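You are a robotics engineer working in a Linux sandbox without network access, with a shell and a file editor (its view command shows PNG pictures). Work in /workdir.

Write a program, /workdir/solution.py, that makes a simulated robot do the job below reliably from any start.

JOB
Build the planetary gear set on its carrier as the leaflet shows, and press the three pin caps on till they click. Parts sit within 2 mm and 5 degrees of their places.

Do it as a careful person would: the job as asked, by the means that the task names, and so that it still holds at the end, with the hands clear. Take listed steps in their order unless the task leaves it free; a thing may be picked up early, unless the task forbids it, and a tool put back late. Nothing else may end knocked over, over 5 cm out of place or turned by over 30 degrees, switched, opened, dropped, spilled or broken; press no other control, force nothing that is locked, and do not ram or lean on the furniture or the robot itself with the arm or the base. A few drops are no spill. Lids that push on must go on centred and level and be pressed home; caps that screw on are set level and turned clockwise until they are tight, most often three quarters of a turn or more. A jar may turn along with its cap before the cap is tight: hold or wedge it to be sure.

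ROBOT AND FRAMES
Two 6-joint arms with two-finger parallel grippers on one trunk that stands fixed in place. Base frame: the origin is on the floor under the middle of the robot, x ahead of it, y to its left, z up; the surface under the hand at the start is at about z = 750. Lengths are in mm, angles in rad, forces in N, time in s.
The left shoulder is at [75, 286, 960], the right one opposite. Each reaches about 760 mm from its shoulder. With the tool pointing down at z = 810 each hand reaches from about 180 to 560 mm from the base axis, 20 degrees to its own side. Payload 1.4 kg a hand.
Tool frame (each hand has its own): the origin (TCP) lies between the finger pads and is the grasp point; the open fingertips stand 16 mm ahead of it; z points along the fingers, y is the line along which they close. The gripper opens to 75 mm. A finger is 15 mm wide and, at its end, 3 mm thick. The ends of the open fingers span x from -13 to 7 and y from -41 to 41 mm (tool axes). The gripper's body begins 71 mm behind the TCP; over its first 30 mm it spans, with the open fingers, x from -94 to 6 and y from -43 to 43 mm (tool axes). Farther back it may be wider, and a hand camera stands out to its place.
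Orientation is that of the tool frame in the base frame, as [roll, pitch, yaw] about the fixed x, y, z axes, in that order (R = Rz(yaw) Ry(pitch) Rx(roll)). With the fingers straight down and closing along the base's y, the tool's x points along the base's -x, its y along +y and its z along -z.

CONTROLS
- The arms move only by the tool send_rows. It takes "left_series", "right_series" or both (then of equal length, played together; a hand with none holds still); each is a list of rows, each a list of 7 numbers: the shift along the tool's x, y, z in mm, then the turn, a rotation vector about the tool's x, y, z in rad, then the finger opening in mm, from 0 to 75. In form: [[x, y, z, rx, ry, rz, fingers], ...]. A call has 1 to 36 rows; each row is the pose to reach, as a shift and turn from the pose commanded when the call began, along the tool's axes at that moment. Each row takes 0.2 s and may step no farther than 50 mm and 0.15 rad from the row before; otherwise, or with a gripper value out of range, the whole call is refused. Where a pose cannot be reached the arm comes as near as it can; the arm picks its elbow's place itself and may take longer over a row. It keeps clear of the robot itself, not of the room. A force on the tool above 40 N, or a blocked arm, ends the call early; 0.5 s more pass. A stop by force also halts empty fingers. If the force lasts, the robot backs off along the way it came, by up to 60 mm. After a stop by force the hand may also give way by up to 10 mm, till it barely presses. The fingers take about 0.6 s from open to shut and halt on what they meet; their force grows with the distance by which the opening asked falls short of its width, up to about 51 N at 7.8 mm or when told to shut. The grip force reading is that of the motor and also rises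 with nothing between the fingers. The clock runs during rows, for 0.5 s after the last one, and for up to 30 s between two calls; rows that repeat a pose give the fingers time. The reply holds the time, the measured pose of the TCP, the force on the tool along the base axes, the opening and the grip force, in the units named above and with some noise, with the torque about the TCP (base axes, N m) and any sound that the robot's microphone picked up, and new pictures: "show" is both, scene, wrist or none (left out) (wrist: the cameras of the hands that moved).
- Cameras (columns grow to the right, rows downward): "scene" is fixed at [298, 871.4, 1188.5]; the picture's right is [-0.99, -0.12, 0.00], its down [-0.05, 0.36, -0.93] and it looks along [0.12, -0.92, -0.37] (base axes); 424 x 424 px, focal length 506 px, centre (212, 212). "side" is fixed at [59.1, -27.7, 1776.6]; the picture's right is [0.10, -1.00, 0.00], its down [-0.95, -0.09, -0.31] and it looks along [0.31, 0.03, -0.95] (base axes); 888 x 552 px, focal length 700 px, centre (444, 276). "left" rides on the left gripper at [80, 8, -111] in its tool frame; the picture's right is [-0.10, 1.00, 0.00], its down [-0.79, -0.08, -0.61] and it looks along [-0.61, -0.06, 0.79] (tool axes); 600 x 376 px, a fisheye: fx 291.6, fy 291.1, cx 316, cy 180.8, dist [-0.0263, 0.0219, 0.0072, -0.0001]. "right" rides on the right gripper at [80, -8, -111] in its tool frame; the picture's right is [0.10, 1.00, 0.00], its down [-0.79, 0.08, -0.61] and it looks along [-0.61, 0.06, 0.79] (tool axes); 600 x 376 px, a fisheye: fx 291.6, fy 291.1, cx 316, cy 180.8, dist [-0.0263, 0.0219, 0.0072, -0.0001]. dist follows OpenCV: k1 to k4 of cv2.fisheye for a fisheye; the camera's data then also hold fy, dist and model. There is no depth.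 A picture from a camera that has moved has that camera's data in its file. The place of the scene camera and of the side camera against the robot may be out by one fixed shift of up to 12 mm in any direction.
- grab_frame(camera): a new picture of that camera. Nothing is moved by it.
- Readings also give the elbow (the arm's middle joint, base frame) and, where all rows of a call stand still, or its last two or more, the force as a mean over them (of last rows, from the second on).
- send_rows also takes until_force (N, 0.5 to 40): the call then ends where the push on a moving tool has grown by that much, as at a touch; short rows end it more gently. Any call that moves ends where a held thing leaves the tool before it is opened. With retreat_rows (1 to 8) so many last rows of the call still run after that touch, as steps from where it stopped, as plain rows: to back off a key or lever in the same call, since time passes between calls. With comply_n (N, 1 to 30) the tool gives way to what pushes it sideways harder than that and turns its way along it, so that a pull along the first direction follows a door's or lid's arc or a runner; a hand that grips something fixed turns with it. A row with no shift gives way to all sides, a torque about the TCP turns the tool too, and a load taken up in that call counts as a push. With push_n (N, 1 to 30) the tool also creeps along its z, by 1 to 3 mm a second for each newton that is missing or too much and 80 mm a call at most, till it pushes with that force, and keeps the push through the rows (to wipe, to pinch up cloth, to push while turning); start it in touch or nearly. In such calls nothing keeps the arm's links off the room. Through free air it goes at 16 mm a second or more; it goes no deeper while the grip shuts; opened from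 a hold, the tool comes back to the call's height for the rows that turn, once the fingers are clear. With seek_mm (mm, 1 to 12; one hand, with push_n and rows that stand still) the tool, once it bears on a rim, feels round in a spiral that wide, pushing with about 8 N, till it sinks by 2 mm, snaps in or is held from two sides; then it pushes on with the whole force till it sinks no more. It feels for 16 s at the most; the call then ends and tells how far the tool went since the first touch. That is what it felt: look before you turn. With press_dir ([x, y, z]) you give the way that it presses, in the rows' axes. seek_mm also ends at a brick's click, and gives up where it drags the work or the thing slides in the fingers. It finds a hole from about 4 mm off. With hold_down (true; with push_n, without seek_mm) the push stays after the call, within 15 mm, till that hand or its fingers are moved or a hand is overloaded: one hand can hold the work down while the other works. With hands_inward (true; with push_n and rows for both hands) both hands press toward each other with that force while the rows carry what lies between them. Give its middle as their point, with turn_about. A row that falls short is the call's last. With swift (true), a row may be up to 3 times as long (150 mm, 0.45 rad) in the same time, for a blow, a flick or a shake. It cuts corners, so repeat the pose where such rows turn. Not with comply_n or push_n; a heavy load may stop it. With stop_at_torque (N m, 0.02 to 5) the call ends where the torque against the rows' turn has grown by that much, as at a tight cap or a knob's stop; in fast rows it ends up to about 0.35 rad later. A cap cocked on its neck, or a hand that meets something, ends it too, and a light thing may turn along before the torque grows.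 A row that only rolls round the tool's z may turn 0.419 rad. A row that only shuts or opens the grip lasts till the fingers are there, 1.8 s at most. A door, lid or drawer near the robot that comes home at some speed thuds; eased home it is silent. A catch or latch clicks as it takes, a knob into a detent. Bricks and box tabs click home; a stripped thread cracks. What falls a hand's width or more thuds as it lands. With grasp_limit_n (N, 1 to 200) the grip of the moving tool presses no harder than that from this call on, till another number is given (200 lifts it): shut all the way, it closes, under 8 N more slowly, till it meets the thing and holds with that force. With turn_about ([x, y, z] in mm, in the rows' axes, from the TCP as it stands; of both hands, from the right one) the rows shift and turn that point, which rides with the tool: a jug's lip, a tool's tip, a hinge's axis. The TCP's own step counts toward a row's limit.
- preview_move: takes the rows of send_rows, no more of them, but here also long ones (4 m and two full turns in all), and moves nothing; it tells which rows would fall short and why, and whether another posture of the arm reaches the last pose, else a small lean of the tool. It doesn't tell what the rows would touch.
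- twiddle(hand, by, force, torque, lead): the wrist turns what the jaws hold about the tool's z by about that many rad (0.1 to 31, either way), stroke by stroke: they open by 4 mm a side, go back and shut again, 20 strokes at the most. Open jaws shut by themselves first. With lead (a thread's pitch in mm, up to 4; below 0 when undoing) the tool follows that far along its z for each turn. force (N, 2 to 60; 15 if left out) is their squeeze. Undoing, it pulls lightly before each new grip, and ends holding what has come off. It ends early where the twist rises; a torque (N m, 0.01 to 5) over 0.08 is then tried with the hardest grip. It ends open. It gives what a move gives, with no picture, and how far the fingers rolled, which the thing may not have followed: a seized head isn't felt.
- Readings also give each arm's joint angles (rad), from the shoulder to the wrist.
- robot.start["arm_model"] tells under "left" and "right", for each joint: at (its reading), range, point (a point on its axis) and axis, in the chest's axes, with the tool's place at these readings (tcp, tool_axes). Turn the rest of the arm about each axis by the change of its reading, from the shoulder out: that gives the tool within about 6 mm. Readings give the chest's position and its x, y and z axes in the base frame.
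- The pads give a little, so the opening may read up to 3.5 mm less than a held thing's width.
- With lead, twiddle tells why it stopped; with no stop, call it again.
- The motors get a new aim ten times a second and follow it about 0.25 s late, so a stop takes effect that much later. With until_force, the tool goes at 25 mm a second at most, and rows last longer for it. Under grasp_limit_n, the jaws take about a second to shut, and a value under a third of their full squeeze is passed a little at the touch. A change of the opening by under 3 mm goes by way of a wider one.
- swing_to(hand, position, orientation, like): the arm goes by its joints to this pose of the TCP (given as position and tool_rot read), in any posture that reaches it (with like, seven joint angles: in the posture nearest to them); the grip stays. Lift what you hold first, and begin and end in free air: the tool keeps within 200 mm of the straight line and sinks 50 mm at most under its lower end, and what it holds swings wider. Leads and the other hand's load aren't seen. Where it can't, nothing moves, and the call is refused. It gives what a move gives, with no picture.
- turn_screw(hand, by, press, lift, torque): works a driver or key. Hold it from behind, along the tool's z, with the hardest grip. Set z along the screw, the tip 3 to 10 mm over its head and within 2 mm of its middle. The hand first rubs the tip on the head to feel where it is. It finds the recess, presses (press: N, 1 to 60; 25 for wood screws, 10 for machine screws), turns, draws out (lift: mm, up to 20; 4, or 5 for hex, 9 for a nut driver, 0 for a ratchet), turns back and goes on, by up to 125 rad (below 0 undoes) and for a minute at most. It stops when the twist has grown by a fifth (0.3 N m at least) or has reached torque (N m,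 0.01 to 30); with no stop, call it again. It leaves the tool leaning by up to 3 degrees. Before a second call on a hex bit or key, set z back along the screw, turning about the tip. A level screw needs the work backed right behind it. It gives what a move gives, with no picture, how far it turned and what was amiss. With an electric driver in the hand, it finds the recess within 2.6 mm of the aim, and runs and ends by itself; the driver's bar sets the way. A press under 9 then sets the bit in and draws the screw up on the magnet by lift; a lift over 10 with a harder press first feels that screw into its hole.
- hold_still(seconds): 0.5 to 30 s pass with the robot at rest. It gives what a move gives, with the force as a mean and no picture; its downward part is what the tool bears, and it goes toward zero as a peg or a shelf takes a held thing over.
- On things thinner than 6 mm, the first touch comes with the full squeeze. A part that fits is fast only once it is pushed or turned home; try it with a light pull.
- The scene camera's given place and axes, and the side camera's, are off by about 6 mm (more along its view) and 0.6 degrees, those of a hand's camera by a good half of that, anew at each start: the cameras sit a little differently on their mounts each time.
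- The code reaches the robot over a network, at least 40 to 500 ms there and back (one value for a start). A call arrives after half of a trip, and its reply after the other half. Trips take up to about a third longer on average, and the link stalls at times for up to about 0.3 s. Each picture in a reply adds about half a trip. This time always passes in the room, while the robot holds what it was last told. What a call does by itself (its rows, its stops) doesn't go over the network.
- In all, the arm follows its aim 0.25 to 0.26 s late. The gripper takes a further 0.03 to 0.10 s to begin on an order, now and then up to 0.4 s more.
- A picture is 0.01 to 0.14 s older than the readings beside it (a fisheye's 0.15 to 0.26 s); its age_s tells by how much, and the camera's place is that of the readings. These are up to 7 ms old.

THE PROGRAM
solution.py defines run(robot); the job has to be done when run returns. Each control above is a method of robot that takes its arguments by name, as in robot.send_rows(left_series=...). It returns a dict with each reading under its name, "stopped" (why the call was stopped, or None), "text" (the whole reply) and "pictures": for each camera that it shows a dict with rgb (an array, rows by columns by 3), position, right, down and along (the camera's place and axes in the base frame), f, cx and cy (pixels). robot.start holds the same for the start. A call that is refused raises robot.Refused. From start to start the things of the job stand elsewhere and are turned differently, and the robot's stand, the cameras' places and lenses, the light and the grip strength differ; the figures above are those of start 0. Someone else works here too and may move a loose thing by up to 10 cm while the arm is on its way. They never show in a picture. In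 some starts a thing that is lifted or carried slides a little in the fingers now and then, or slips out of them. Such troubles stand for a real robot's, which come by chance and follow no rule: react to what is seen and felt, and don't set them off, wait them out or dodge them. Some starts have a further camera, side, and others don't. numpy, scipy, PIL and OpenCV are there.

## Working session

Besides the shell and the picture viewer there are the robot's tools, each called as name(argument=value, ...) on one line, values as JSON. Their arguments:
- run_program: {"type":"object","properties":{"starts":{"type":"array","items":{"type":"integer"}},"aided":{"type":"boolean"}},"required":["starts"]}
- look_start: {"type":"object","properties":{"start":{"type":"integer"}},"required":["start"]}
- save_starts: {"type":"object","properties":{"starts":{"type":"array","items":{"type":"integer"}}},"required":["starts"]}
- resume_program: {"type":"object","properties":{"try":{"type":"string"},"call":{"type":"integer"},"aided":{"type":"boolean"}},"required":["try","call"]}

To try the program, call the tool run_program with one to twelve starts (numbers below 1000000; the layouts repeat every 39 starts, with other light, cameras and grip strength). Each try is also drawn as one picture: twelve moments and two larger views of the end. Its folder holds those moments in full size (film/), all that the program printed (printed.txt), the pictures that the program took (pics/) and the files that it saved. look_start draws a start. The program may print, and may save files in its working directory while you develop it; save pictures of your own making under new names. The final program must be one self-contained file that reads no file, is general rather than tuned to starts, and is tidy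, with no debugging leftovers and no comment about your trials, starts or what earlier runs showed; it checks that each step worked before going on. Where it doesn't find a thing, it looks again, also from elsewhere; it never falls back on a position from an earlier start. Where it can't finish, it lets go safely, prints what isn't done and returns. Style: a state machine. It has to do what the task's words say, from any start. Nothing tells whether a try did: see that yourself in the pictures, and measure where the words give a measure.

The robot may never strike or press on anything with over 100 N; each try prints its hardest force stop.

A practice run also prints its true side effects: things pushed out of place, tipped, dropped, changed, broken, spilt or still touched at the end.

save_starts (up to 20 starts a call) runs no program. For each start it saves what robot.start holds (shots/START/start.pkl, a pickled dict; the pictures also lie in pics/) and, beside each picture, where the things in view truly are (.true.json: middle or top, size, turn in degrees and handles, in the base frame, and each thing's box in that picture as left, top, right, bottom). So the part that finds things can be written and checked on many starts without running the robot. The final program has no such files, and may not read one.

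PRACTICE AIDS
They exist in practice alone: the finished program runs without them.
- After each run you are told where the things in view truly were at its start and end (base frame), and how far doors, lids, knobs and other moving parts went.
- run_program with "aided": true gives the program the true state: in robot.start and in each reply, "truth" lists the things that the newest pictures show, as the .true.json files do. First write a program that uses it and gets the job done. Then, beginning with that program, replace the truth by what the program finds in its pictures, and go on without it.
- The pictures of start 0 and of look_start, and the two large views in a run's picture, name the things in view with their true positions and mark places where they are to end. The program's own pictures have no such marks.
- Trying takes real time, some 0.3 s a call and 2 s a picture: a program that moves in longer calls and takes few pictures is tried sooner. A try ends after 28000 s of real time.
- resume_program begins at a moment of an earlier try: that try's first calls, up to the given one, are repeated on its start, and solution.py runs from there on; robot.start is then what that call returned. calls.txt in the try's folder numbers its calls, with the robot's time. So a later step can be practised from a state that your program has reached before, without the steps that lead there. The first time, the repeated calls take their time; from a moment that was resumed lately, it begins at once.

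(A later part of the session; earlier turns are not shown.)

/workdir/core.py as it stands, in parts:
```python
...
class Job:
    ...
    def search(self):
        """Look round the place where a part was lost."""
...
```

run_program(starts=[78,79,80,81,82,83,84,85,88,90,99,104])

```text
start 78: the program ran to its end; ended at 1437 s after 633 calls; force stops 0; side effects: none; picture: runs/017_start78/film.png
truly, at the start (base frame, mm): pinion washer middle [392.0, -83.0, 751.0], turned -99.0 degrees; needle bearing middle [504.0, -131.0, 760.0], turned -38.0 degrees; planet pinion middle [560.0, -246.0, 760.0], turned -79.0 degrees; pinion washer middle [463.0, -180.0, 751.0], turned -120.0 degrees; needle bearing middle [204.0, -126.0, 760.0], turned -5.0 degrees; planet pinion middle [211.0, -218.0, 760.0], turned -166.0 degrees; pinion washer middle [326.0, -234.0, 751.0], turned -86.0 degrees; needle bearing middle [500.0, 2.0, 760.0], turned 76.0 degrees; planet pinion middle [256.0, -78.0, 760.0], turned -106.0 degrees; sun pinion middle [239.0, 54.0, 773.0], turned -108.0 degrees; ring gear middle [416.0, 252.0, 759.0], turned 133.0 degrees; carrier spider middle [247.0, 291.0, 758.0], turned 2.0 degrees; pin cap middle [388.0, -160.0, 755.0], turned 136.0 degrees; pin cap middle [307.0, 70.0, 755.0], turned -159.0 degrees; pin cap middle [287.0, 125.0, 755.0], turned -6.0 degrees; planet carrier middle [395.0, 65.0, 786.0], turned -90.0 degrees
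truly, at the end (base frame, mm): pinion washer middle [424.0, 82.0, 781.0], turned -82.0 degrees; needle bearing middle [367.0, 82.0, 792.0], turned -16.0 degrees; planet pinion middle [396.0, 33.0, 792.0], turned 2.0 degrees; pinion washer middle [366.0, 82.0, 781.0], turned -12.0 degrees; needle bearing middle [424.0, 82.0, 792.0], turned -13.0 degrees; planet pinion middle [367.0, 82.0, 792.0], turned -52.0 degrees; pinion washer middle [395.0, 32.0, 781.0], turned -78.0 degrees; planet pinion middle [424.0, 82.0, 792.0], turned -48.0 degrees; sun pinion middle [395.0, 65.0, 805.0], turned -84.0 degrees; ring gear middle [396.0, 66.0, 789.0], turned 65.0 degrees; carrier spider middle [402.0, 69.0, 810.0], turned 30.0 degrees; pin cap middle [366.0, 82.0, 812.0], turned 87.0 degrees; pin cap middle [423.0, 82.0, 812.0], turned -140.0 degrees; pin cap middle [395.0, 32.0, 812.0], turned 23.0 degrees; red plug middle [260.0, -412.0, 758.0], turned 0.0 degrees; yellow plug middle [305.0, -412.0, 758.0], turned 0.0 degrees
Setback: the bearing is no longer there
left to do 0 [] real 1997

start 79: the program ran to its end; ended at 431 s after 195 calls; force stops 0; side effects: none; picture: runs/017_start79/film.png
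truly, at the start (base frame, mm): pinion washer middle [380.0, 91.0, 751.0], turned -96.0 degrees; needle bearing middle [312.0, 65.0, 760.0], turned -35.0 degrees; planet pinion middle [611.0, 53.0, 760.0], turned -69.0 degrees; pinion washer middle [474.0, 32.0, 751.0], turned -108.0 degrees; needle bearing middle [356.0, 38.0, 760.0], turned 22.0 degrees; planet pinion middle [517.0, -25.0, 760.0], turned -141.0 degrees; pinion washer middle [371.0, -55.0, 751.0], turned -100.0 degrees; needle bearing middle [511.0, -137.0, 760.0], turned 100.0 degrees; planet pinion middle [351.0, 272.0, 760.0], turned -137.0 degrees; sun pinion middle [617.0, 186.0, 773.0], turned 122.0 degrees; ring gear middle [584.0, 464.0, 759.0], turned 71.0 degrees; carrier spider middle [377.0, 409.0, 758.0], turned -174.0 degrees; pin cap middle [373.0, 147.0, 755.0], turned 6.0 degrees; pin cap middle [440.0, 80.0, 755.0], turned -22.0 degrees; pin cap middle [301.0, -77.0, 755.0], turned -168.0 degrees; planet carrier middle [495.0, 165.0, 786.0], turned -90.0 degrees
truly, at the end (base frame, mm): pinion washer middle [467.0, 181.0, 781.0], turned -96.0 degrees; needle bearing middle [312.0, 65.0, 760.0], turned -35.0 degrees; planet pinion middle [611.0, 53.0, 760.0], turned -69.0 degrees; pinion washer middle [524.0, 182.0, 781.0], turned -88.0 degrees; needle bearing middle [356.0, 38.0, 760.0], turned 22.0 degrees; planet pinion middle [517.0, -25.0, 760.0], turned -141.0 degrees; pinion washer middle [372.0, -63.0, 751.0], turned -101.0 degrees; needle bearing middle [511.0, -137.0, 760.0], turned 100.0 degrees; planet pinion middle [351.0, 272.0, 760.0], turned -137.0 degrees; sun pinion middle [617.0, 186.0, 773.0], turned 122.0 degrees; ring gear middle [584.0, 464.0, 759.0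], turned 71.0 degrees; carrier spider middle [377.0, 409.0, 758.0], turned -174.0 degrees; pin cap middle [373.0, 147.0, 755.0], turned 6.0 degrees; pin cap middle [440.0, 80.0, 755.0], turned -22.0 degrees; pin cap middle [301.0, -77.0, 755.0], turned -168.0 degrees; planet carrier middle [495.0, 165.0, 786.0], turned -90.0 degrees
Setback: row 4 steps farther than a row can; nothing moved
Setback: row 4 steps farther than a row can; nothing moved
Setback: row 4 steps farther than a row can; nothing moved
Setback: row 4 steps farther than a row can; nothing moved
Setback: row 4 steps farther than a row can; nothing moved
Setback: row 4 steps farther than a row can; nothing moved
Setback: row 4 steps farther than a row can; nothing moved
Setback: row 4 steps farther than a row can; nothing moved
Setback: row 4 steps farther than a row can; nothing moved
Setback: row 4 steps farther than a row can; nothing moved
Setback: row 4 steps farther than a row can; nothing moved
Setback: row 4 steps farther than a row can; nothing moved
Setback: row 4 steps farther than a row can; nothing moved
Setback: the arm did not get there
Setback: the arm did not get there
Setback: the arm did not get there
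left to do 13 [] real 624

start 80: the program ran to its end; ended at 972 s after 392 calls; force stops 0; side effects: none; picture: runs/017_start80/film.png
truly, at the start (base frame, mm): pinion washer middle [368.0, -79.0, 751.0], turned -80.0 degrees; needle bearing middle [242.0, 85.0, 760.0], turned 22.0 degrees; planet pinion middle [264.0, 141.0, 760.0], turned -129.0 degrees; pinion washer middle [244.0, -40.0, 751.0], turned -100.0 degrees; needle bearing middle [392.0, -33.0, 760.0], turned 60.0 degrees; planet pinion middle [227.0, -205.0, 760.0], turned 82.0 degrees; pinion washer middle [342.0, -145.0, 751.0], turned -91.0 degrees; needle bearing middle [381.0, -219.0, 760.0], turned -109.0 degrees; planet pinion middle [522.0, 52.0, 760.0], turned 84.0 degrees; sun pinion middle [516.0, 118.0, 773.0], turned -41.0 degrees; ring gear middle [446.0, 236.0, 759.0], turned 97.0 degrees; carrier spider middle [255.0, 313.0, 758.0], turned 145.0 degrees; pin cap middle [229.0, 22.0, 755.0], turned 37.0 degrees; pin cap middle [404.0, -174.0, 755.0], turned 25.0 degrees; pin cap middle [265.0, -120.0, 755.0], turned -172.0 degrees; planet carrier middle [395.0, 65.0, 786.0], turned -90.0 degrees
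truly, at the end (base frame, mm): pinion washer middle [424.0, 81.0, 781.0], turned -49.0 degrees; needle bearing middle [367.0, 81.0, 792.0], turned 36.0 degrees; planet pinion middle [424.0, 82.0, 792.0], turned -82.0 degrees; pinion washer middle [395.0, 32.0, 781.0], turned -73.0 degrees; needle bearing middle [424.0, 82.0, 792.0], turned 21.0 degrees; planet pinion middle [218.0, -298.0, 760.0], turned 73.0 degrees; needle bearing middle [395.0, 32.0, 792.0], turned -109.0 degrees; planet pinion middle [367.0, 82.0, 792.0], turned 84.0 degrees; sun pinion middle [395.0, 65.0, 805.0], turned -54.0 degrees; ring gear middle [446.0, 236.0, 759.0], turned 97.0 degrees; carrier spider middle [255.0, 313.0, 758.0], turned 145.0 degrees; pin cap middle [229.0, 22.0, 755.0], turned 37.0 degrees; pin cap middle [404.0, -174.0, 755.0], turned 25.0 degrees; pin cap middle [265.0, -120.0, 755.0], turned -172.0 degrees; yellow plug middle [305.0, -412.0, 758.0], turned 0.0 degrees; red plug middle [260.0, -412.0, 758.0], turned 0.0 degrees
Setback: the planet is no longer there
Setback: the arm did not get there
Setback: the arm did not get there
Setback: the arm did not get there
Setback: the arm did not get there
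Setback: the arm did not get there
Setback: the arm did not get there
Setback: the arm did not get there
Setback: the arm did not get there
Setback: the arm did not get there
left to do 6 [] real 1234

start 81: the program ran to its end; ended at 1452 s after 585 calls; force stops 0; side effects: none; picture: runs/017_start81/film.png
truly, at the start (base frame, mm): pinion washer middle [348.0, 1.0, 751.0], turned -83.0 degrees; needle bearing middle [262.0, 198.0, 760.0], turned 75.0 degrees; planet pinion middle [246.0, -102.0, 760.0], turned 61.0 degrees; pinion washer middle [313.0, -58.0, 751.0], turned -68.0 degrees; needle bearing middle [351.0, 127.0, 760.0], turned -10.0 degrees; planet pinion middle [515.0, -195.0, 760.0], turned 125.0 degrees; pinion washer middle [445.0, -141.0, 751.0], turned -57.0 degrees; needle bearing middle [270.0, -267.0, 760.0], turned 97.0 degrees; planet pinion middle [466.0, -55.0, 760.0], turned -37.0 degrees; sun pinion middle [313.0, 187.0, 773.0], turned -14.0 degrees; ring gear middle [501.0, 242.0, 759.0], turned -97.0 degrees; carrier spider middle [289.0, 295.0, 758.0], turned 116.0 degrees; pin cap middle [379.0, 179.0, 755.0], turned 160.0 degrees; pin cap middle [557.0, -59.0, 755.0], turned 15.0 degrees; pin cap middle [328.0, -105.0, 755.0], turned 22.0 degrees; red plug middle [310.0, -412.0, 758.0], turned 0.0 degrees
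truly, at the end (base frame, mm): pinion washer middle [474.0, 82.0, 781.0], turned -13.0 degrees; needle bearing middle [474.0, 82.0, 792.0], turned 122.0 degrees; planet pinion middle [415.0, 81.0, 792.0], turned 87.0 degrees; pinion washer middle [416.0, 82.0, 781.0], turned -50.0 degrees; needle bearing middle [416.0, 81.0, 792.0], turned -13.0 degrees; planet pinion middle [446.0, 33.0, 792.0], turned -135.0 degrees; pinion washer middle [446.0, 32.0, 781.0], turned -54.0 degrees; needle bearing middle [446.0, 32.0, 792.0], turned 103.0 degrees; planet pinion middle [474.0, 83.0, 792.0], turned 12.0 degrees; sun pinion middle [445.0, 65.0, 805.0], turned 29.0 degrees; ring gear middle [501.0, 242.0, 759.0], turned -97.0 degrees; carrier spider middle [289.0, 295.0, 758.0], turned 116.0 degrees; pin cap middle [379.0, 179.0, 755.0], turned 160.0 degrees; pin cap middle [557.0, -59.0, 755.0], turned 15.0 degrees; pin cap middle [328.0, -105.0, 755.0], turned 22.0 degrees; planet carrier middle [445.0, 65.0, 786.0], turned -89.0 degrees
Setback: the washer does not go in
Setback: the planet is no longer there
Setback: the way is out of reach
Setback: the way is out of reach
Setback: the way is out of reach
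Setback: the way is out of reach
Setback: the way is out of reach
Setback: the way is out of reach
Setback: the way is out of reach
Setback: the way is out of reach
Setback: the way is out of reach
Setback: the way is out of reach
Setback: the way is out of reach
Setback: the way is out of reach
Setback: the way is out of reach
Setback: the way is out of reach
Setback: the way is out of reach
Setback: the way is out of reach
left to do 5 [] real 1908

start 82: the program ran to its end; ended at 2196 s after 892 calls; force stops 0; side effects: none; picture: runs/017_start82/film.png
truly, at the start (base frame, mm): pinion washer middle [265.0, -14.0, 751.0], turned -51.0 degrees; needle bearing middle [346.0, 141.0, 760.0], turned -80.0 degrees; planet pinion middle [259.0, -277.0, 760.0], turned -154.0 degrees; pinion washer middle [420.0, -188.0, 751.0], turned -92.0 degrees; needle bearing middle [449.0, -299.0, 760.0], turned 89.0 degrees; planet pinion middle [515.0, -235.0, 760.0], turned -177.0 degrees; pinion washer middle [321.0, -148.0, 751.0], turned -78.0 degrees; needle bearing middle [315.0, 25.0, 760.0], turned 89.0 degrees; planet pinion middle [578.0, 4.0, 760.0], turned -112.0 degrees; sun pinion middle [270.0, -74.0, 773.0], turned 127.0 degrees; ring gear middle [538.0, 248.0, 759.0], turned 0.0 degrees; carrier spider middle [335.0, 301.0, 758.0], turned 21.0 degrees; pin cap middle [458.0, -88.0, 755.0], turned 67.0 degrees; pin cap middle [335.0, 210.0, 755.0], turned 172.0 degrees; pin cap middle [469.0, -161.0, 755.0], turned -82.0 degrees; planet carrier middle [445.0, 65.0, 786.0], turned -90.0 degrees
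truly, at the end (base frame, mm): pinion washer middle [416.0, 80.0, 781.0], turned 28.0 degrees; needle bearing middle [417.0, 80.0, 792.0], turned -82.0 degrees; planet pinion middle [446.0, 31.0, 792.0], turned 21.0 degrees; pinion washer middle [446.0, 32.0, 781.0], turned -116.0 degrees; needle bearing middle [446.0, 32.0, 792.0], turned 34.0 degrees; planet pinion middle [474.0, 81.0, 792.0], turned -76.0 degrees; pinion washer middle [473.0, 82.0, 781.0], turned -13.0 degrees; needle bearing middle [473.0, 82.0, 792.0], turned 116.0 degrees; planet pinion middle [417.0, 80.0, 792.0], turned -75.0 degrees; sun pinion middle [445.0, 64.0, 805.0], turned 139.0 degrees; ring gear middle [446.0, 64.0, 789.0], turned -3.0 degrees; carrier spider middle [452.0, 69.0, 810.0], turned 32.0 degrees; pin cap middle [446.0, 32.0, 812.0], turned 127.0 degrees; pin cap middle [473.0, 82.0, 812.0], turned -156.0 degrees; pin cap middle [416.0, 80.0, 812.0], turned -121.0 degrees; red plug middle [310.0, -412.0, 758.0], turned 0.0 degrees
Setback: the washer is no longer there
Setback: the washer does not go in
Setback: the planet does not go in
left to do 0 [] real 2832

start 83: the program ran to its end; ended at 3709 s after 1540 calls; force stops 0; side effects: none; picture: runs/017_start83/film.png
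truly, at the start (base frame, mm): pinion washer middle [290.0, 1.0, 751.0], turned -72.0 degrees; needle bearing middle [491.0, -112.0, 760.0], turned 7.0 degrees; planet pinion middle [534.0, -33.0, 760.0], turned 99.0 degrees; pinion washer middle [449.0, -116.0, 751.0], turned -102.0 degrees; needle bearing middle [229.0, -86.0, 760.0], turned 104.0 degrees; planet pinion middle [471.0, -46.0, 760.0], turned 52.0 degrees; pinion washer middle [225.0, -170.0, 751.0], turned -73.0 degrees; needle bearing middle [478.0, -285.0, 760.0], turned 11.0 degrees; planet pinion middle [388.0, -138.0, 760.0], turned 51.0 degrees; sun pinion middle [245.0, 222.0, 773.0], turned 71.0 degrees; ring gear middle [452.0, 238.0, 759.0], turned 168.0 degrees; carrier spider middle [282.0, 312.0, 758.0], turned -174.0 degrees; pin cap middle [190.0, 85.0, 755.0], turned -114.0 degrees; pin cap middle [399.0, -57.0, 755.0], turned -139.0 degrees; pin cap middle [509.0, -173.0, 755.0], turned -1.0 degrees; planet carrier middle [395.0, 65.0, 786.0], turned -90.0 degrees
truly, at the end (base frame, mm): pinion washer middle [423.0, 82.0, 781.0], turned -33.0 degrees; needle bearing middle [423.0, 83.0, 792.0], turned 59.0 degrees; planet pinion middle [396.0, 32.0, 792.0], turned 61.0 degrees; pinion washer middle [397.0, 32.0, 781.0], turned -15.0 degrees; needle bearing middle [366.0, 80.0, 792.0], turned 120.0 degrees; planet pinion middle [367.0, 79.0, 792.0], turned -27.0 degrees; pinion washer middle [367.0, 80.0, 781.0], turned -142.0 degrees; planet pinion middle [423.0, 84.0, 792.0], turned 22.0 degrees; sun pinion middle [396.0, 65.0, 805.0], turned 86.0 degrees; ring gear middle [397.0, 65.0, 789.0], turned 98.0 degrees; carrier spider middle [388.0, 69.0, 810.0], turned 153.0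 degrees; pin cap middle [190.0, 85.0, 755.0], turned -114.0 degrees; pin cap middle [423.0, 83.0, 812.0], turned -67.0 degrees; pin cap middle [366.0, 80.0, 812.0], turned -47.0 degrees; red plug middle [260.0, -412.0, 758.0], turned 0.0 degrees; yellow plug middle [305.0, -412.0, 758.0], turned 0.0 degrees
Setback: the planet does not go in
Setback: the planet does not go in
Setback: the planet does not go in
Setback: the spider does not go in
Setback: the spider does not go in
Setback: the spider does not go in
Setback: the spider does not go in
Setback: the spider does not go in
left to do 1 [] real 6161

start 84: the program ran to its end; ended at 2041 s after 785 calls; force stops 0; side effects: none; picture: runs/017_start84/film.png
truly, at the start (base frame, mm): pinion washer middle [488.0, -116.0, 751.0], turned -74.0 degrees; needle bearing middle [238.0, 40.0, 760.0], turned 97.0 degrees; planet pinion middle [436.0, -169.0, 760.0], turned -110.0 degrees; pinion washer middle [312.0, -197.0, 751.0], turned -83.0 degrees; needle bearing middle [353.0, 138.0, 760.0], turned 47.0 degrees; planet pinion middle [430.0, 125.0, 760.0], turned -2.0 degrees; pinion washer middle [410.0, -228.0, 751.0], turned -85.0 degrees; needle bearing middle [454.0, -73.0, 760.0], turned 62.0 degrees; planet pinion middle [508.0, -183.0, 760.0], turned 104.0 degrees; sun pinion middle [528.0, 167.0, 773.0], turned 95.0 degrees; ring gear middle [409.0, 251.0, 759.0], turned 171.0 degrees; carrier spider middle [319.0, -14.0, 758.0], turned -118.0 degrees; pin cap middle [564.0, -98.0, 755.0], turned 149.0 degrees; pin cap middle [257.0, -190.0, 755.0], turned -76.0 degrees; pin cap middle [567.0, -251.0, 755.0], turned -100.0 degrees; planet carrier middle [445.0, 15.0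, 786.0], turned -90.0 degrees
truly, at the end (base frame, mm): pinion washer middle [474.0, 32.0, 781.0], turned -66.0 degrees; needle bearing middle [474.0, 32.0, 792.0], turned -176.0 degrees; planet pinion middle [473.0, 31.0, 792.0], turned -123.0 degrees; pinion washer middle [417.0, 33.0, 781.0], turned -141.0 degrees; needle bearing middle [416.0, 32.0, 792.0], turned 38.0 degrees; planet pinion middle [445.0, -17.0, 792.0], turned -51.0 degrees; pinion washer middle [445.0, -17.0, 781.0], turned -145.0 degrees; needle bearing middle [445.0, -17.0, 792.0], turned 141.0 degrees; planet pinion middle [417.0, 32.0, 792.0], turned 25.0 degrees; sun pinion middle [445.0, 16.0, 805.0], turned 76.0 degrees; ring gear middle [445.0, 14.0, 789.0], turned 103.0 degrees; carrier spider middle [445.0, 7.0, 810.0], turned -90.0 degrees; pin cap middle [416.0, 32.0, 812.0], turned 97.0 degrees; pin cap middle [474.0, 32.0, 812.0], turned -106.0 degrees; pin cap middle [445.0, -17.0, 812.0], turned -20.0 degrees; red plug middle [310.0, -462.0, 758.0], turned 0.0 degrees
Setback: the washer does not go in
Setback: the planet does not go in
Setback: the spider is no longer there
left to do 0 [] real 2556

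start 85: the program ran to its end; ended at 1488 s after 589 calls; force stops 0; side effects: none; picture: runs/017_start85/film.png
truly, at the start (base frame, mm): pinion washer middle [277.0, 110.0, 751.0], turned -86.0 degrees; needle bearing middle [425.0, 76.0, 760.0], turned -13.0 degrees; planet pinion middle [483.0, 282.0, 760.0], turned -46.0 degrees; pinion washer middle [473.0, 69.0, 751.0], turned -93.0 degrees; needle bearing middle [555.0, 135.0, 760.0], turned -67.0 degrees; planet pinion middle [451.0, -26.0, 760.0], turned -21.0 degrees; pinion washer middle [422.0, -132.0, 751.0], turned -51.0 degrees; needle bearing middle [535.0, 82.0, 760.0], turned -169.0 degrees; planet pinion middle [580.0, 34.0, 760.0], turned 61.0 degrees; sun pinion middle [335.0, 328.0, 773.0], turned 72.0 degrees; ring gear middle [529.0, 451.0, 759.0], turned -17.0 degrees; carrier spider middle [351.0, 425.0, 758.0], turned -140.0 degrees; pin cap middle [583.0, 277.0, 755.0], turned -33.0 degrees; pin cap middle [309.0, 9.0, 755.0], turned 52.0 degrees; pin cap middle [332.0, 60.0, 755.0], turned -18.0 degrees; planet carrier middle [445.0, 165.0, 786.0], turned -90.0 degrees
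truly, at the end (base frame, mm): pinion washer middle [417.0, 182.0, 781.0], turned -68.0 degrees; needle bearing middle [417.0, 181.0, 792.0], turned -8.0 degrees; planet pinion middle [444.0, 133.0, 792.0], turned -115.0 degrees; pinion washer middle [445.0, 132.0, 781.0], turned -72.0 degrees; needle bearing middle [445.0, 133.0, 792.0], turned -57.0 degrees; planet pinion middle [473.0, 182.0, 792.0], turned 58.0 degrees; pinion washer middle [474.0, 182.0, 781.0], turned 13.0 degrees; planet pinion middle [417.0, 181.0, 792.0], turned 79.0 degrees; sun pinion middle [445.0, 165.0, 805.0], turned 49.0 degrees; ring gear middle [444.0, 166.0, 789.0], turned -52.0 degrees; carrier spider middle [445.0, 157.0, 810.0], turned -90.0 degrees; pin cap middle [445.0, 132.0, 812.0], turned -123.0 degrees; pin cap middle [416.0, 182.0, 812.0], turned 71.0 degrees; pin cap middle [474.0, 182.0, 812.0], turned 32.0 degrees; red plug middle [310.0, -312.0, 758.0], turned 0.0 degrees; yellow plug middle [355.0, -312.0, 758.0], turned 0.0 degrees
left to do 0 [] real 1857

start 88: the program ran to its end; ended at 1684 s after 772 calls; force stops 0; side effects: none; picture: runs/017_start88/film.png
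truly, at the start (base frame, mm): pinion washer middle [477.0, -2.0, 751.0], turned -97.0 degrees; needle bearing middle [505.0, 301.0, 760.0], turned -79.0 degrees; planet pinion middle [247.0, -34.0, 760.0], turned 84.0 degrees; pinion washer middle [373.0, -15.0, 762.0], turned -91.0 degrees; needle bearing middle [280.0, -188.0, 760.0], turned 27.0 degrees; planet pinion middle [249.0, -130.0, 760.0], turned -160.0 degrees; pinion washer middle [508.0, -73.0, 751.0], turned -127.0 degrees; needle bearing middle [457.0, -53.0, 760.0], turned 178.0 degrees; planet pinion middle [524.0, 65.0, 760.0], turned -70.0 degrees; sun pinion middle [587.0, 164.0, 773.0], turned 157.0 degrees; ring gear middle [394.0, 400.0, 759.0], turned -4.0 degrees; carrier spider middle [263.0, 58.0, 758.0], turned 28.0 degrees; pin cap middle [580.0, 252.0, 755.0], turned -175.0 degrees; pin cap middle [300.0, 209.0, 755.0], turned -25.0 degrees; pin cap middle [457.0, -135.0, 755.0], turned -125.0 degrees; red plug middle [310.0, -312.0, 758.0], turned 0.0 degrees
truly, at the end (base frame, mm): pinion washer middle [417.0, 181.0, 781.0], turned -77.0 degrees; needle bearing middle [445.0, 132.0, 792.0], turned -124.0 degrees; planet pinion middle [474.0, 182.0, 792.0], turned 168.0 degrees; pinion washer middle [446.0, 132.0, 781.0], turned -72.0 degrees; needle bearing middle [474.0, 182.0, 792.0], turned 100.0 degrees; planet pinion middle [444.0, 132.0, 792.0], turned 157.0 degrees; pinion washer middle [474.0, 181.0, 781.0], turned -58.0 degrees; needle bearing middle [417.0, 181.0, 792.0], turned -169.0 degrees; planet pinion middle [417.0, 181.0, 792.0], turned -124.0 degrees; sun pinion middle [446.0, 165.0, 805.0], turned 179.0 degrees; ring gear middle [447.0, 166.0, 789.0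], turned -9.0 degrees; carrier spider middle [369.0, 27.0, 769.0], turned -45.0 degrees; pin cap middle [580.0, 252.0, 755.0], turned -175.0 degrees; pin cap middle [300.0, 209.0, 755.0], turned -25.0 degrees; pin cap middle [457.0, -135.0, 755.0], turned -125.0 degrees; planet carrier middle [445.0, 165.0, 786.0], turned -90.0 degrees
Setback: the arm did not get there
Setback: the arm did not get there
Setback: the arm did not get there
Setback: the planet does not go in
Setback: the planet does not go in
Setback: the arm did not get there
Setback: the arm did not get there
Setback: the arm did not get there
Setback: the arm did not get there
Setback: the arm did not get there
Setback: the arm did not get there
Setback: the arm did not get there
Setback: the arm did not get there
Setback: the arm did not get there
Setback: the arm did not get there
Setback: the arm did not get there
Setback: the arm did not get there
Setback: the arm did not get there
Setback: the arm did not get there
Setback: the arm did not get there
Setback: the arm did not get there
left to do 4 [] real 2295

start 90: the program ran to its end; ended at 1842 s after 779 calls; force stops 0; side effects: none; picture: runs/017_start90/film.png
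truly, at the start (base frame, mm): pinion washer middle [428.0, -91.0, 756.0], turned -90.0 degrees; needle bearing middle [477.0, -158.0, 760.0], turned -23.0 degrees; planet pinion middle [514.0, -106.0, 760.0], turned 28.0 degrees; pinion washer middle [519.0, -213.0, 751.0], turned -111.0 degrees; needle bearing middle [398.0, -40.0, 760.0], turned -52.0 degrees; planet pinion middle [312.0, -48.0, 760.0], turned -80.0 degrees; pinion washer middle [381.0, -227.0, 751.0], turned -105.0 degrees; needle bearing middle [321.0, -187.0, 760.0], turned 124.0 degrees; planet pinion middle [289.0, -136.0, 760.0], turned -173.0 degrees; sun pinion middle [342.0, 237.0, 773.0], turned 69.0 degrees; ring gear middle [550.0, 180.0, 759.0], turned -20.0 degrees; carrier spider middle [362.0, 107.0, 758.0], turned 149.0 degrees; pin cap middle [720.0, -206.0, 755.0], turned 33.0 degrees; pin cap middle [637.0, -167.0, 755.0], turned 15.0 degrees; pin cap middle [616.0, -246.0, 755.0], turned -11.0 degrees; planet carrier middle [495.0, 15.0, 786.0], turned -90.0 degrees
truly, at the end (base frame, mm): pinion washer middle [524.0, 31.0, 781.0], turned -82.0 degrees; needle bearing middle [523.0, 31.0, 792.0], turned -4.0 degrees; planet pinion middle [494.0, -18.0, 792.0], turned -117.0 degrees; pinion washer middle [467.0, 31.0, 781.0], turned 26.0 degrees; needle bearing middle [466.0, 31.0, 792.0], turned -28.0 degrees; planet pinion middle [523.0, 31.0, 792.0], turned 7.0 degrees; pinion washer middle [495.0, -18.0, 781.0], turned 165.0 degrees; needle bearing middle [495.0, -18.0, 792.0], turned 27.0 degrees; planet pinion middle [466.0, 31.0, 792.0], turned -137.0 degrees; sun pinion middle [495.0, 15.0, 805.0], turned 50.0 degrees; ring gear middle [494.0, 14.0, 789.0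], turned -75.0 degrees; carrier spider middle [488.0, 19.0, 810.0], turned 150.0 degrees; pin cap middle [495.0, -18.0, 812.0], turned 143.0 degrees; pin cap middle [524.0, 31.0, 812.0], turned 38.0 degrees; pin cap middle [466.0, 31.0, 812.0], turned -41.0 degrees; red plug middle [360.0, -462.0, 758.0], turned 0.0 degrees
Setback: the planet has slipped out
Setback: the spider does not go in
Setback: the arm did not get there
left to do 0 [] real 2594

start 99: the program ran to its end; ended at 1232 s after 487 calls; force stops 0; side effects: none; picture: runs/017_start99/film.png
truly, at the start (base frame, mm): pinion washer middle [459.0, -131.0, 751.0], turned -94.0 degrees; needle bearing middle [311.0, -323.0, 760.0], turned 139.0 degrees; planet pinion middle [455.0, -329.0, 760.0], turned -9.0 degrees; pinion washer middle [382.0, -107.0, 760.0], turned -96.0 degrees; needle bearing middle [519.0, -90.0, 760.0], turned -57.0 degrees; planet pinion middle [347.0, 113.0, 760.0], turned 61.0 degrees; pinion washer middle [282.0, -131.0, 751.0], turned -58.0 degrees; needle bearing middle [472.0, -173.0, 760.0], turned 4.0 degrees; planet pinion middle [624.0, -247.0, 760.0], turned 87.0 degrees; sun pinion middle [282.0, -45.0, 773.0], turned 37.0 degrees; ring gear middle [438.0, 237.0, 759.0], turned 97.0 degrees; carrier spider middle [284.0, 235.0, 758.0], turned 69.0 degrees; pin cap middle [568.0, -146.0, 755.0], turned -19.0 degrees; pin cap middle [490.0, -239.0, 755.0], turned -85.0 degrees; pin cap middle [430.0, -244.0, 755.0], turned -115.0 degrees; planet carrier middle [445.0, 15.0, 786.0], turned -90.0 degrees
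truly, at the end (base frame, mm): pinion washer middle [416.0, 32.0, 781.0], turned -145.0 degrees; needle bearing middle [311.0, -323.0, 760.0], turned 139.0 degrees; planet pinion middle [455.0, -329.0, 760.0], turned -9.0 degrees; pinion washer middle [382.0, -107.0, 760.0], turned -96.0 degrees; needle bearing middle [519.0, -90.0, 760.0], turned -57.0 degrees; planet pinion middle [347.0, 113.0, 760.0], turned 61.0 degrees; pinion washer middle [473.0, 31.0, 781.0], turned 6.0 degrees; needle bearing middle [472.0, -173.0, 760.0], turned 4.0 degrees; planet pinion middle [624.0, -247.0, 760.0], turned 87.0 degrees; sun pinion middle [282.0, -45.0, 773.0], turned 37.0 degrees; ring gear middle [438.0, 237.0, 759.0], turned 97.0 degrees; carrier spider middle [284.0, 235.0, 758.0], turned 69.0 degrees; pin cap middle [568.0, -146.0, 755.0], turned -19.0 degrees; pin cap middle [490.0, -239.0, 755.0], turned -85.0 degrees; pin cap middle [430.0, -244.0, 755.0], turned -115.0 degrees; red plug middle [310.0, -462.0, 758.0], turned 0.0 degrees
Setback: the washer does not go in
left to do 13 [] real 1482

start 104: the program ran to its end; ended at 1952 s after 749 calls; force stops 0; side effects: none; picture: runs/017_start104/film.png
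truly, at the start (base frame, mm): pinion washer middle [318.0, -40.0, 751.0], turned -100.0 degrees; needle bearing middle [517.0, -53.0, 760.0], turned 140.0 degrees; planet pinion middle [551.0, 32.0, 760.0], turned -89.0 degrees; pinion washer middle [259.0, -60.0, 751.0], turned -66.0 degrees; needle bearing middle [330.0, 150.0, 760.0], turned 170.0 degrees; planet pinion middle [436.0, -12.0, 760.0], turned -96.0 degrees; pinion washer middle [374.0, -176.0, 753.0], turned -61.0 degrees; needle bearing middle [462.0, -70.0, 760.0], turned -51.0 degrees; planet pinion middle [312.0, -175.0, 760.0], turned 164.0 degrees; sun pinion middle [264.0, 167.0, 773.0], turned 13.0 degrees; ring gear middle [458.0, 307.0, 759.0], turned -87.0 degrees; carrier spider middle [313.0, 352.0, 758.0], turned 121.0 degrees; pin cap middle [312.0, -83.0, 755.0], turned 44.0 degrees; pin cap middle [271.0, 113.0, 755.0], turned 48.0 degrees; pin cap middle [715.0, -92.0, 755.0], turned -28.0 degrees; planet carrier middle [445.0, 115.0, 786.0], turned -90.0 degrees
truly, at the end (base frame, mm): pinion washer middle [474.0, 131.0, 781.0], turned -79.0 degrees; needle bearing middle [417.0, 132.0, 792.0], turned -169.0 degrees; planet pinion middle [445.0, 82.0, 792.0], turned -157.0 degrees; pinion washer middle [446.0, 82.0, 781.0], turned -40.0 degrees; needle bearing middle [445.0, 82.0, 792.0], turned 171.0 degrees; planet pinion middle [473.0, 131.0, 792.0], turned -108.0 degrees; pinion washer middle [417.0, 131.0, 781.0], turned -61.0 degrees; needle bearing middle [473.0, 132.0, 792.0], turned -9.0 degrees; planet pinion middle [417.0, 132.0, 792.0], turned -158.0 degrees; sun pinion middle [445.0, 115.0, 805.0], turned 25.0 degrees; ring gear middle [446.0, 115.0, 789.0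], turned -74.0 degrees; carrier spider middle [438.0, 119.0, 810.0], turned 150.0 degrees; pin cap middle [417.0, 131.0, 812.0], turned 73.0 degrees; pin cap middle [474.0, 131.0, 812.0], turned 98.0 degrees; pin cap middle [715.0, -92.0, 755.0], turned -28.0 degrees; red plug middle [310.0, -362.0, 758.0], turned 0.0 degrees
Setback: the arm did not get there
left to do 1 [] real 2338
```

```bash
cd /workdir; for s in 79 80 81 88; do echo == $s; grep -n -m1 -B7 -A3 -E "SETBACK (row|the arm did|the way)" runs/017_start$s/notes.txt | cut -c1-260; done
```

```text
== 79
125-153 descend [ 1.15 -0.93 13.71] [-0.27 -0.17 -0.05] lead [-1.09  0.71 -1.81] lag 4.7 [ 0.4 -0.2 -0.3] 0.5
126-154 descend [ 0.15 -1.43 10.31] [-0.15 -0.16 -0.17] lead [-0.9   1.86 -3.11] lag 6.0 [1.4 0.3 2.1] 0.5
127-155 descend [ 0.35 -1.33  9.81] [-0.38 -0.23 -0.16] lead [-1.1   1.76 -9.61] lag 12.5 [0.1 1.2 3.1] 0.5
128-155 table touched at 3.81
129-156 gripped 22.4 [-1.38 -0.62  3.57] held [ 1.54  0.   19.66]
130-159 held [ 0.72 -0.21 -0.76] [ 0.4  -1.05 -0.04] 0.66 0.74
131-159 STATE place
132:159 SETBACK row 4 steps farther than a row can; nothing moved
133-159 STATE recover
134-160 STATE set_aside
135-160 SETBACK row 4 steps farther than a row can; nothing moved
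== 80
347-382 * not confirmed planet [ 217.25 -208.37] 1.7 0
348-382 STATE choose
349-382 STATE search
350-382 * SEARCH planet [ 217.25 -208.37  750.  ]
351-382 STATE choose
352-382 STATE inspect
353-383     {} right hand out of reach, approached as far as the arm can: row 3 (row 3: the arm would meet the robot's body; short by 7.0 mm and 0.017 rad)
354:383 SETBACK the arm did not get there
355-383 STATE recover
356-383 STATE choose
357-383 STATE inspect
== 81
573-579 descend [ 1.75 -1.85  3.31] [ 0.09 -0.07 -0.11] lead [-1.52  3.29 -2.33] lag 5.1 [-6.7 -4.1  0.4] -0.8
574-580 descend [ 1.05 -0.55  3.81] [ 0.04 -0.24 -0.39] lead [-0.82  1.99 -6.14] lag 8.9 [2.1 1.5 3.7] -0.8
575-580 *   lowered to 0.8 [ 0.85 -0.54  0.91] [2.1 1.5 3.7]
576-583 STATE check
577-585 seated? planet 2.0:0.04 4.2:0.28 6.0:0.36 9.5:0.24 10.2:0.19 15.8:0.25 17.3:0.19 22.6:0.16 23.1:0.19 26.5:0.12 30.3:0.00 32.2:0.12
578-585 STATE choose
579-585 STATE inspect
580:585 SETBACK the way is out of reach
581-585 STATE recover
582-585 STATE choose
583-585 STATE inspect
== 88
50-80 descend [-0.32  0.86  9.03] [ 0.26  0.46 -0.09] lead [-0.98 -1.   -3.3 ] lag 0.8 [-0.5  2.   0.3] 0.5
51-81 descend [0.18 1.46 8.43] [ 0.22  0.49 -0.11] lead [-1.48 -1.6  -9.7 ] lag 7.2 [-4.8  3.   3.8] 0.5
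52-81 table touched at 2.43
53-82 gripped 22.4 [ 0.64 -1.16  2.96] held [ 5.22  0.   19.28]
54-85 held [ 0.62 -0.3  -0.35] [-0.24 -0.67  0.09] 0.81 0.78
55-85 STATE place
56-86     {} stopped in row 9 (left hand): the held thing left the tool; the commanded pose is now the measured one
57:86 SETBACK the arm did not get there
58-86 STATE recover
59-86 STATE choose
60-86 STATE search
```

```bash
cd /workdir; for s in 83 99 104; do echo == $s; grep -E " map (cap|washer)" runs/017_start$s/notes.txt | tail -8 | cut -c1-150;  grep -vE "descend|STATE| map " runs/017_start$s/notes.txt | tail -12 | cut -c1-200; done
```

```text
== 83
71 map washer [ 450.42 -110.68  750.23] 4.0 [ 1.17  0.82 -0.  ]
1404 map cap [ 398.8  -388.83  750.  ] 0.9 [0. 0. 0.]
1404 map cap [ 352.61 -389.62  750.  ] 0.5 [0. 0. 0.]
1404 map cap [ 327.17 -167.52  750.  ] 0.3 [0. 0. 0.]
1404 map cap [187.41  88.12 750.  ] 0.9 [0. 0. 0.]
1476 map cap [186.01  87.03 750.  ] 3.7 [0. 0. 0.]
1526 map cap [186.4  87.1 750. ] 2.8 [0. 0. 0.]
1526 map cap [ 397.57 -388.24  750.  ] 0.7 [0. 0. 0.]
1478 * SEARCH cap [187.53  82.94 750.  ]
1480 * SURVEY for cap
1526 inspected cap [186.4  87.1 750. ] 2.8 [0. 0. 0.] 0
1526 * not confirmed cap [186.4  87.1] 2.8 0
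1526 * SEARCH cap [186.4  87.1 750. ]
1528 inspected cap [185.29  88.38 750.  ] 0.9 [0. 0. 0.] 0
1528 * not confirmed cap [185.29  88.38] 0.9 0
1528 * SEARCH cap [185.29  88.38 750.  ]
1533 inspected cap [ 397.57 -388.24  750.  ] -0.1 [0. 0. 0.] 0
1533 * not confirmed cap [ 397.57 -388.24] -0.1 0
1533 * SEARCH cap [ 397.57 -388.24  750.  ]
1539 * SURVEY for cap
== 99
422 map washer [ 382.22 -103.5   742.29] 1.4 [-7.78 25.81  0.  ]
486 map cap [ 564.79 -150.97  750.  ] 4.0 [0. 0. 0.]
486 map cap [ 487.01 -243.1   750.  ] 4.0 [0. 0. 0.]
486 map cap [ 426.62 -247.38  750.  ] 4.0 [0. 0. 0.]
486 map cap [ 588.38 -447.76  750.  ] 0.2 [0. 0. 0.]
486 map cap [ 441.81 -449.28  750.  ] 0.7 [0. 0. 0.]
486 map cap [ 392.98 -447.18  750.  ] 0.7 [0. 0. 0.]
486 map cap [ 302.11 -445.92  750.  ] 0.6 [0. 0. 0.]
367 inspected washer [ 314.42 -455.87  750.  ] -0.2 [ 29.22 -21.48   0.  ] 0
367 * not confirmed washer [ 314.42 -455.87] -0.2 0
367 * SEARCH washer [ 314.42 -455.87  750.  ]
373 * SURVEY for washer
427 inspected washer [ 382.23 -103.49  742.29] -0.1 [-7.78 25.81  0.  ] 0
427 * not confirmed washer [ 382.23 -103.49] -0.1 0
427 * SEARCH washer [ 382.23 -103.49  750.  ]
435 inspected washer [ 379.74 -108.29  750.  ] -0.5 [ 5.96 48.92 -0.  ] 0
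435 * not confirmed washer [ 379.74 -108.29] -0.5 0
435 * SEARCH washer [ 379.74 -108.29  750.  ]
441 * SURVEY for washer
486 * SURVEY for washer
== 104
71 map washer [314.26 -32.89 750.25] 4.0 [-0.48  0.6   0.  ]
71 map washer [ 373.91 -167.85  751.81] 4.0 [ 4.81  0.28 -0.  ]
71 map washer [255.61 -54.12 750.36] 4.0 [-1.03  1.9   0.  ]
695 map cap [711.51 -76.55 750.  ] 2.3 [0. 0. 0.]
741 map cap [711.41 -76.6  750.  ] 2.9 [0. 0. 0.]
741 map cap [673.43 -10.53 750.  ] 0.3 [0. 0. 0.]
741 map cap [ 548.53 -348.82  750.  ] 0.5 [0. 0. 0.]
741 map cap [ 401.51 -332.52  750.  ] 0.3 [0. 0. 0.]
646 * SURVEY for cap
695 * SURVEY for cap
744 inspected cap [ 548.53 -348.82  750.  ] -0.3 [0. 0. 0.] 0
744 * not confirmed cap [ 548.53 -348.82] -0.3 0
744 * SEARCH cap [ 548.53 -348.82  750.  ]
746 inspected cap [673.43 -10.53 750.  ] 0.3 [0. 0. 0.] 0
746 * not confirmed cap [673.43 -10.53] 0.3 0
746 * SEARCH cap [673.43 -10.53 750.  ]
748 inspected cap [ 401.51 -332.52  750.  ] -0.5 [0. 0. 0.] 0
748 * not confirmed cap [ 401.51 -332.52] -0.5 0
748 * SEARCH cap [ 401.51 -332.52  750.  ]
748 * SURVEY for cap
```

```bash
cd /workdir; cat > summ.py <<'E'
import sys,glob,re
for d in sorted(glob.glob('runs/%s*'%sys.argv[1]),key=lambda d:int(d.split('start')[-1].split('_')[0])):
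    out=[]
    for l in open(d+'/notes.txt'):
        w=l.split()
        if ' * STEP' in l:
            m=re.search(r'\] (left|right) lean (\S+)',l);out.append('|%s%s%s%s%s'%(w[4][:2],'' if len(sys.argv)<3 else '@'+w[0],m[1][0].upper(),m[2] if m[2]!='0' else '','v' if 'via' in l else ''))
        elif 'lowered to' in l: out.append('%.0f'%float(w[4]))
        elif 'SETBACK' in l: out.append('!'+''.join(x[0] for x in w[2:]))
        elif 'SURVEY' in l: out.append('SURVEY')
    s=' '.join(out);s=re.sub(r'( !\w+)(\1)+',r'\1*',s)
    print(d.split('start')[-1],s)
E
python3 summ.py 017
```

```text
78 |waR20 23 2 |waR -1 |waR10 24 24 24 24 24 24 23 24 23 1 |beR20 !tbinlt |beL -0 |beR10 -0 |beL20 -0 |suL 0 |plL 1 |plR 0 |plR20 0 |riL -1 |spL -1 |caL10 -0 |caR10 -0 |caR10 -1
79 |waL10 -1 |waL 22 0 |waL !r4sftarcnm* !tadngt*
80 |waL10 0 |waR 0 |waL 0 |beL -1 |beL 0 |beR -1 |suL10 0 |plL 0 |plL20 2 |plR !tpinlt !tadngt*
81 |waL 23 22 23 24 1 |waL 23 1 |waR20 35 23 24 23 24 23 24 23 24 23 !twdngi |waR20 35 24 23 23 23 -0 |beL 0 |beL 0 |beR20 0 |suL 0 |plL20 19 20 0 |plL 20 -0 |plR20 !tpinlt |plR20 19 1 !twioor*
82 |waRv |waL !twinlt |waL20 -0 |waL 23 23 22 23 23 23 22 22 21 22 !twdngi |waL10 34 35 23 23 23 23 22 2 |waL 0 |beL -1 |beL -0 |beR -1 |suL -1 |plRv |plL -0 |plR40v |plL 21 2 |plR20 20 20 21 21 22 20 21 22 21 21 !tpdngi |plR -0 |riL 19 21 20 -0 |spL 0 |caL 0 |caR20 0 |caR20 0
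83 |waL 0 |waR 34 23 23 23 1 |waR 34 0 |beR20 33 0 |beL -1 |beR -1 |suL -0 |plR20 20 20 20 20 20 1 |plR10 20 2 |plR20 19 20 20 20 21 20 21 21 22 21 !tpdngi |plL30 18 18 18 19 19 19 19 19 19 19 !tpdngi |plR10 19 20 21 21 20 20 21 22 22 22 !tpdngi |plL30 -1 |riL 19 19 -2 |spL 12 12 13 13 13 12 12 12 12 12 !tsdngi |spL 12 13 13 12 13 13 13 13 12 12 !tsdngi |spL 12 12 12 12 13 12 13 12 12 12 !tsdngi |spL10 12 12 12 11 11 12 11 11 12 12 !tsdngi |spL 12 13 13 12 13 13 12 14 12 13 !tsdngi |spL 12 13 13 12 13 13 14 1 |caL10 -0 |caR10 0 SURVEY SURVEY SURVEY SURVEY
84 |waR20 0 |waR 23 1 |waR 22 22 22 23 22 22 22 22 22 22 !twdngi |waR 0 |beL 32 -1 |beL -0 |beR -0 |suL10 -0 |plR20 19 20 21 21 22 22 21 23 22 22 !tpdngi |plR20 -1 |plR -0 |plL10 20 0 |riL -2 |spL !tsinlt |spL -1 |caR20 1 |caR20 0 |caR20 0
85 |waRv |waL 0 |waL 23 1 |waL 22 1 |beL20 1 |beL -0 |beL20 1 |suL -0 |plL10 19 0 |plL30 0 |plL -1 |riL -2 |spL -0 |caL -0 |caL10 -0 |caL20 6 1
88 |waL20 !tadngt |waR20v |waL 22 1 |waL20 -1 |waLv |waL 0 |beL20 0 |beL20 1 |beL 1 |suL30 !tadngt |suL20 0 |plL 0 |plL10 !tadngt |plL20 22 23 24 23 24 24 24 24 26 25 !tpdngi |plL20 22 22 23 24 24 24 25 25 25 24 !tpdngi |plL50 20 20 20 20 20 20 19 -1 |plL -1 |riL 21 20 -2 |spL !tadngt*
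90 |waRv |waL20 22 22 1 |waR 0 |waR 35 2 |beR30 33 0 |beL10 0 |beR 33 1 |suL20 -0 |plR30 !tphso |plL20 19 0 |plL10 20 -0 |plR 18 -1 |riL10 -1 |spR20 6 5 6 5 6 6 6 6 4 6 !tsdngi !tadngt |spR20 -1 |caR30 1 |caR20 -1 |caR50v |caR10 6 -2
99 |waL10 34 1 |waR 35 24 23 23 23 22 23 23 23 22 !twdngi |waR 22 1 SURVEY SURVEY SURVEY SURVEY
104 |waL 0 |waRv |waL -0 |waL 22 23 23 23 23 0 |beL20 0 |beR20v |beL -1 |beL -0 |suL -1 |plL 19 19 1 |plL20 0 |plL30 20 20 -0 |riL 22 20 0 |spL -2 |caL 0 |caL10 1 SURVEY !tadngt SURVEY SURVEY SURVEY
```

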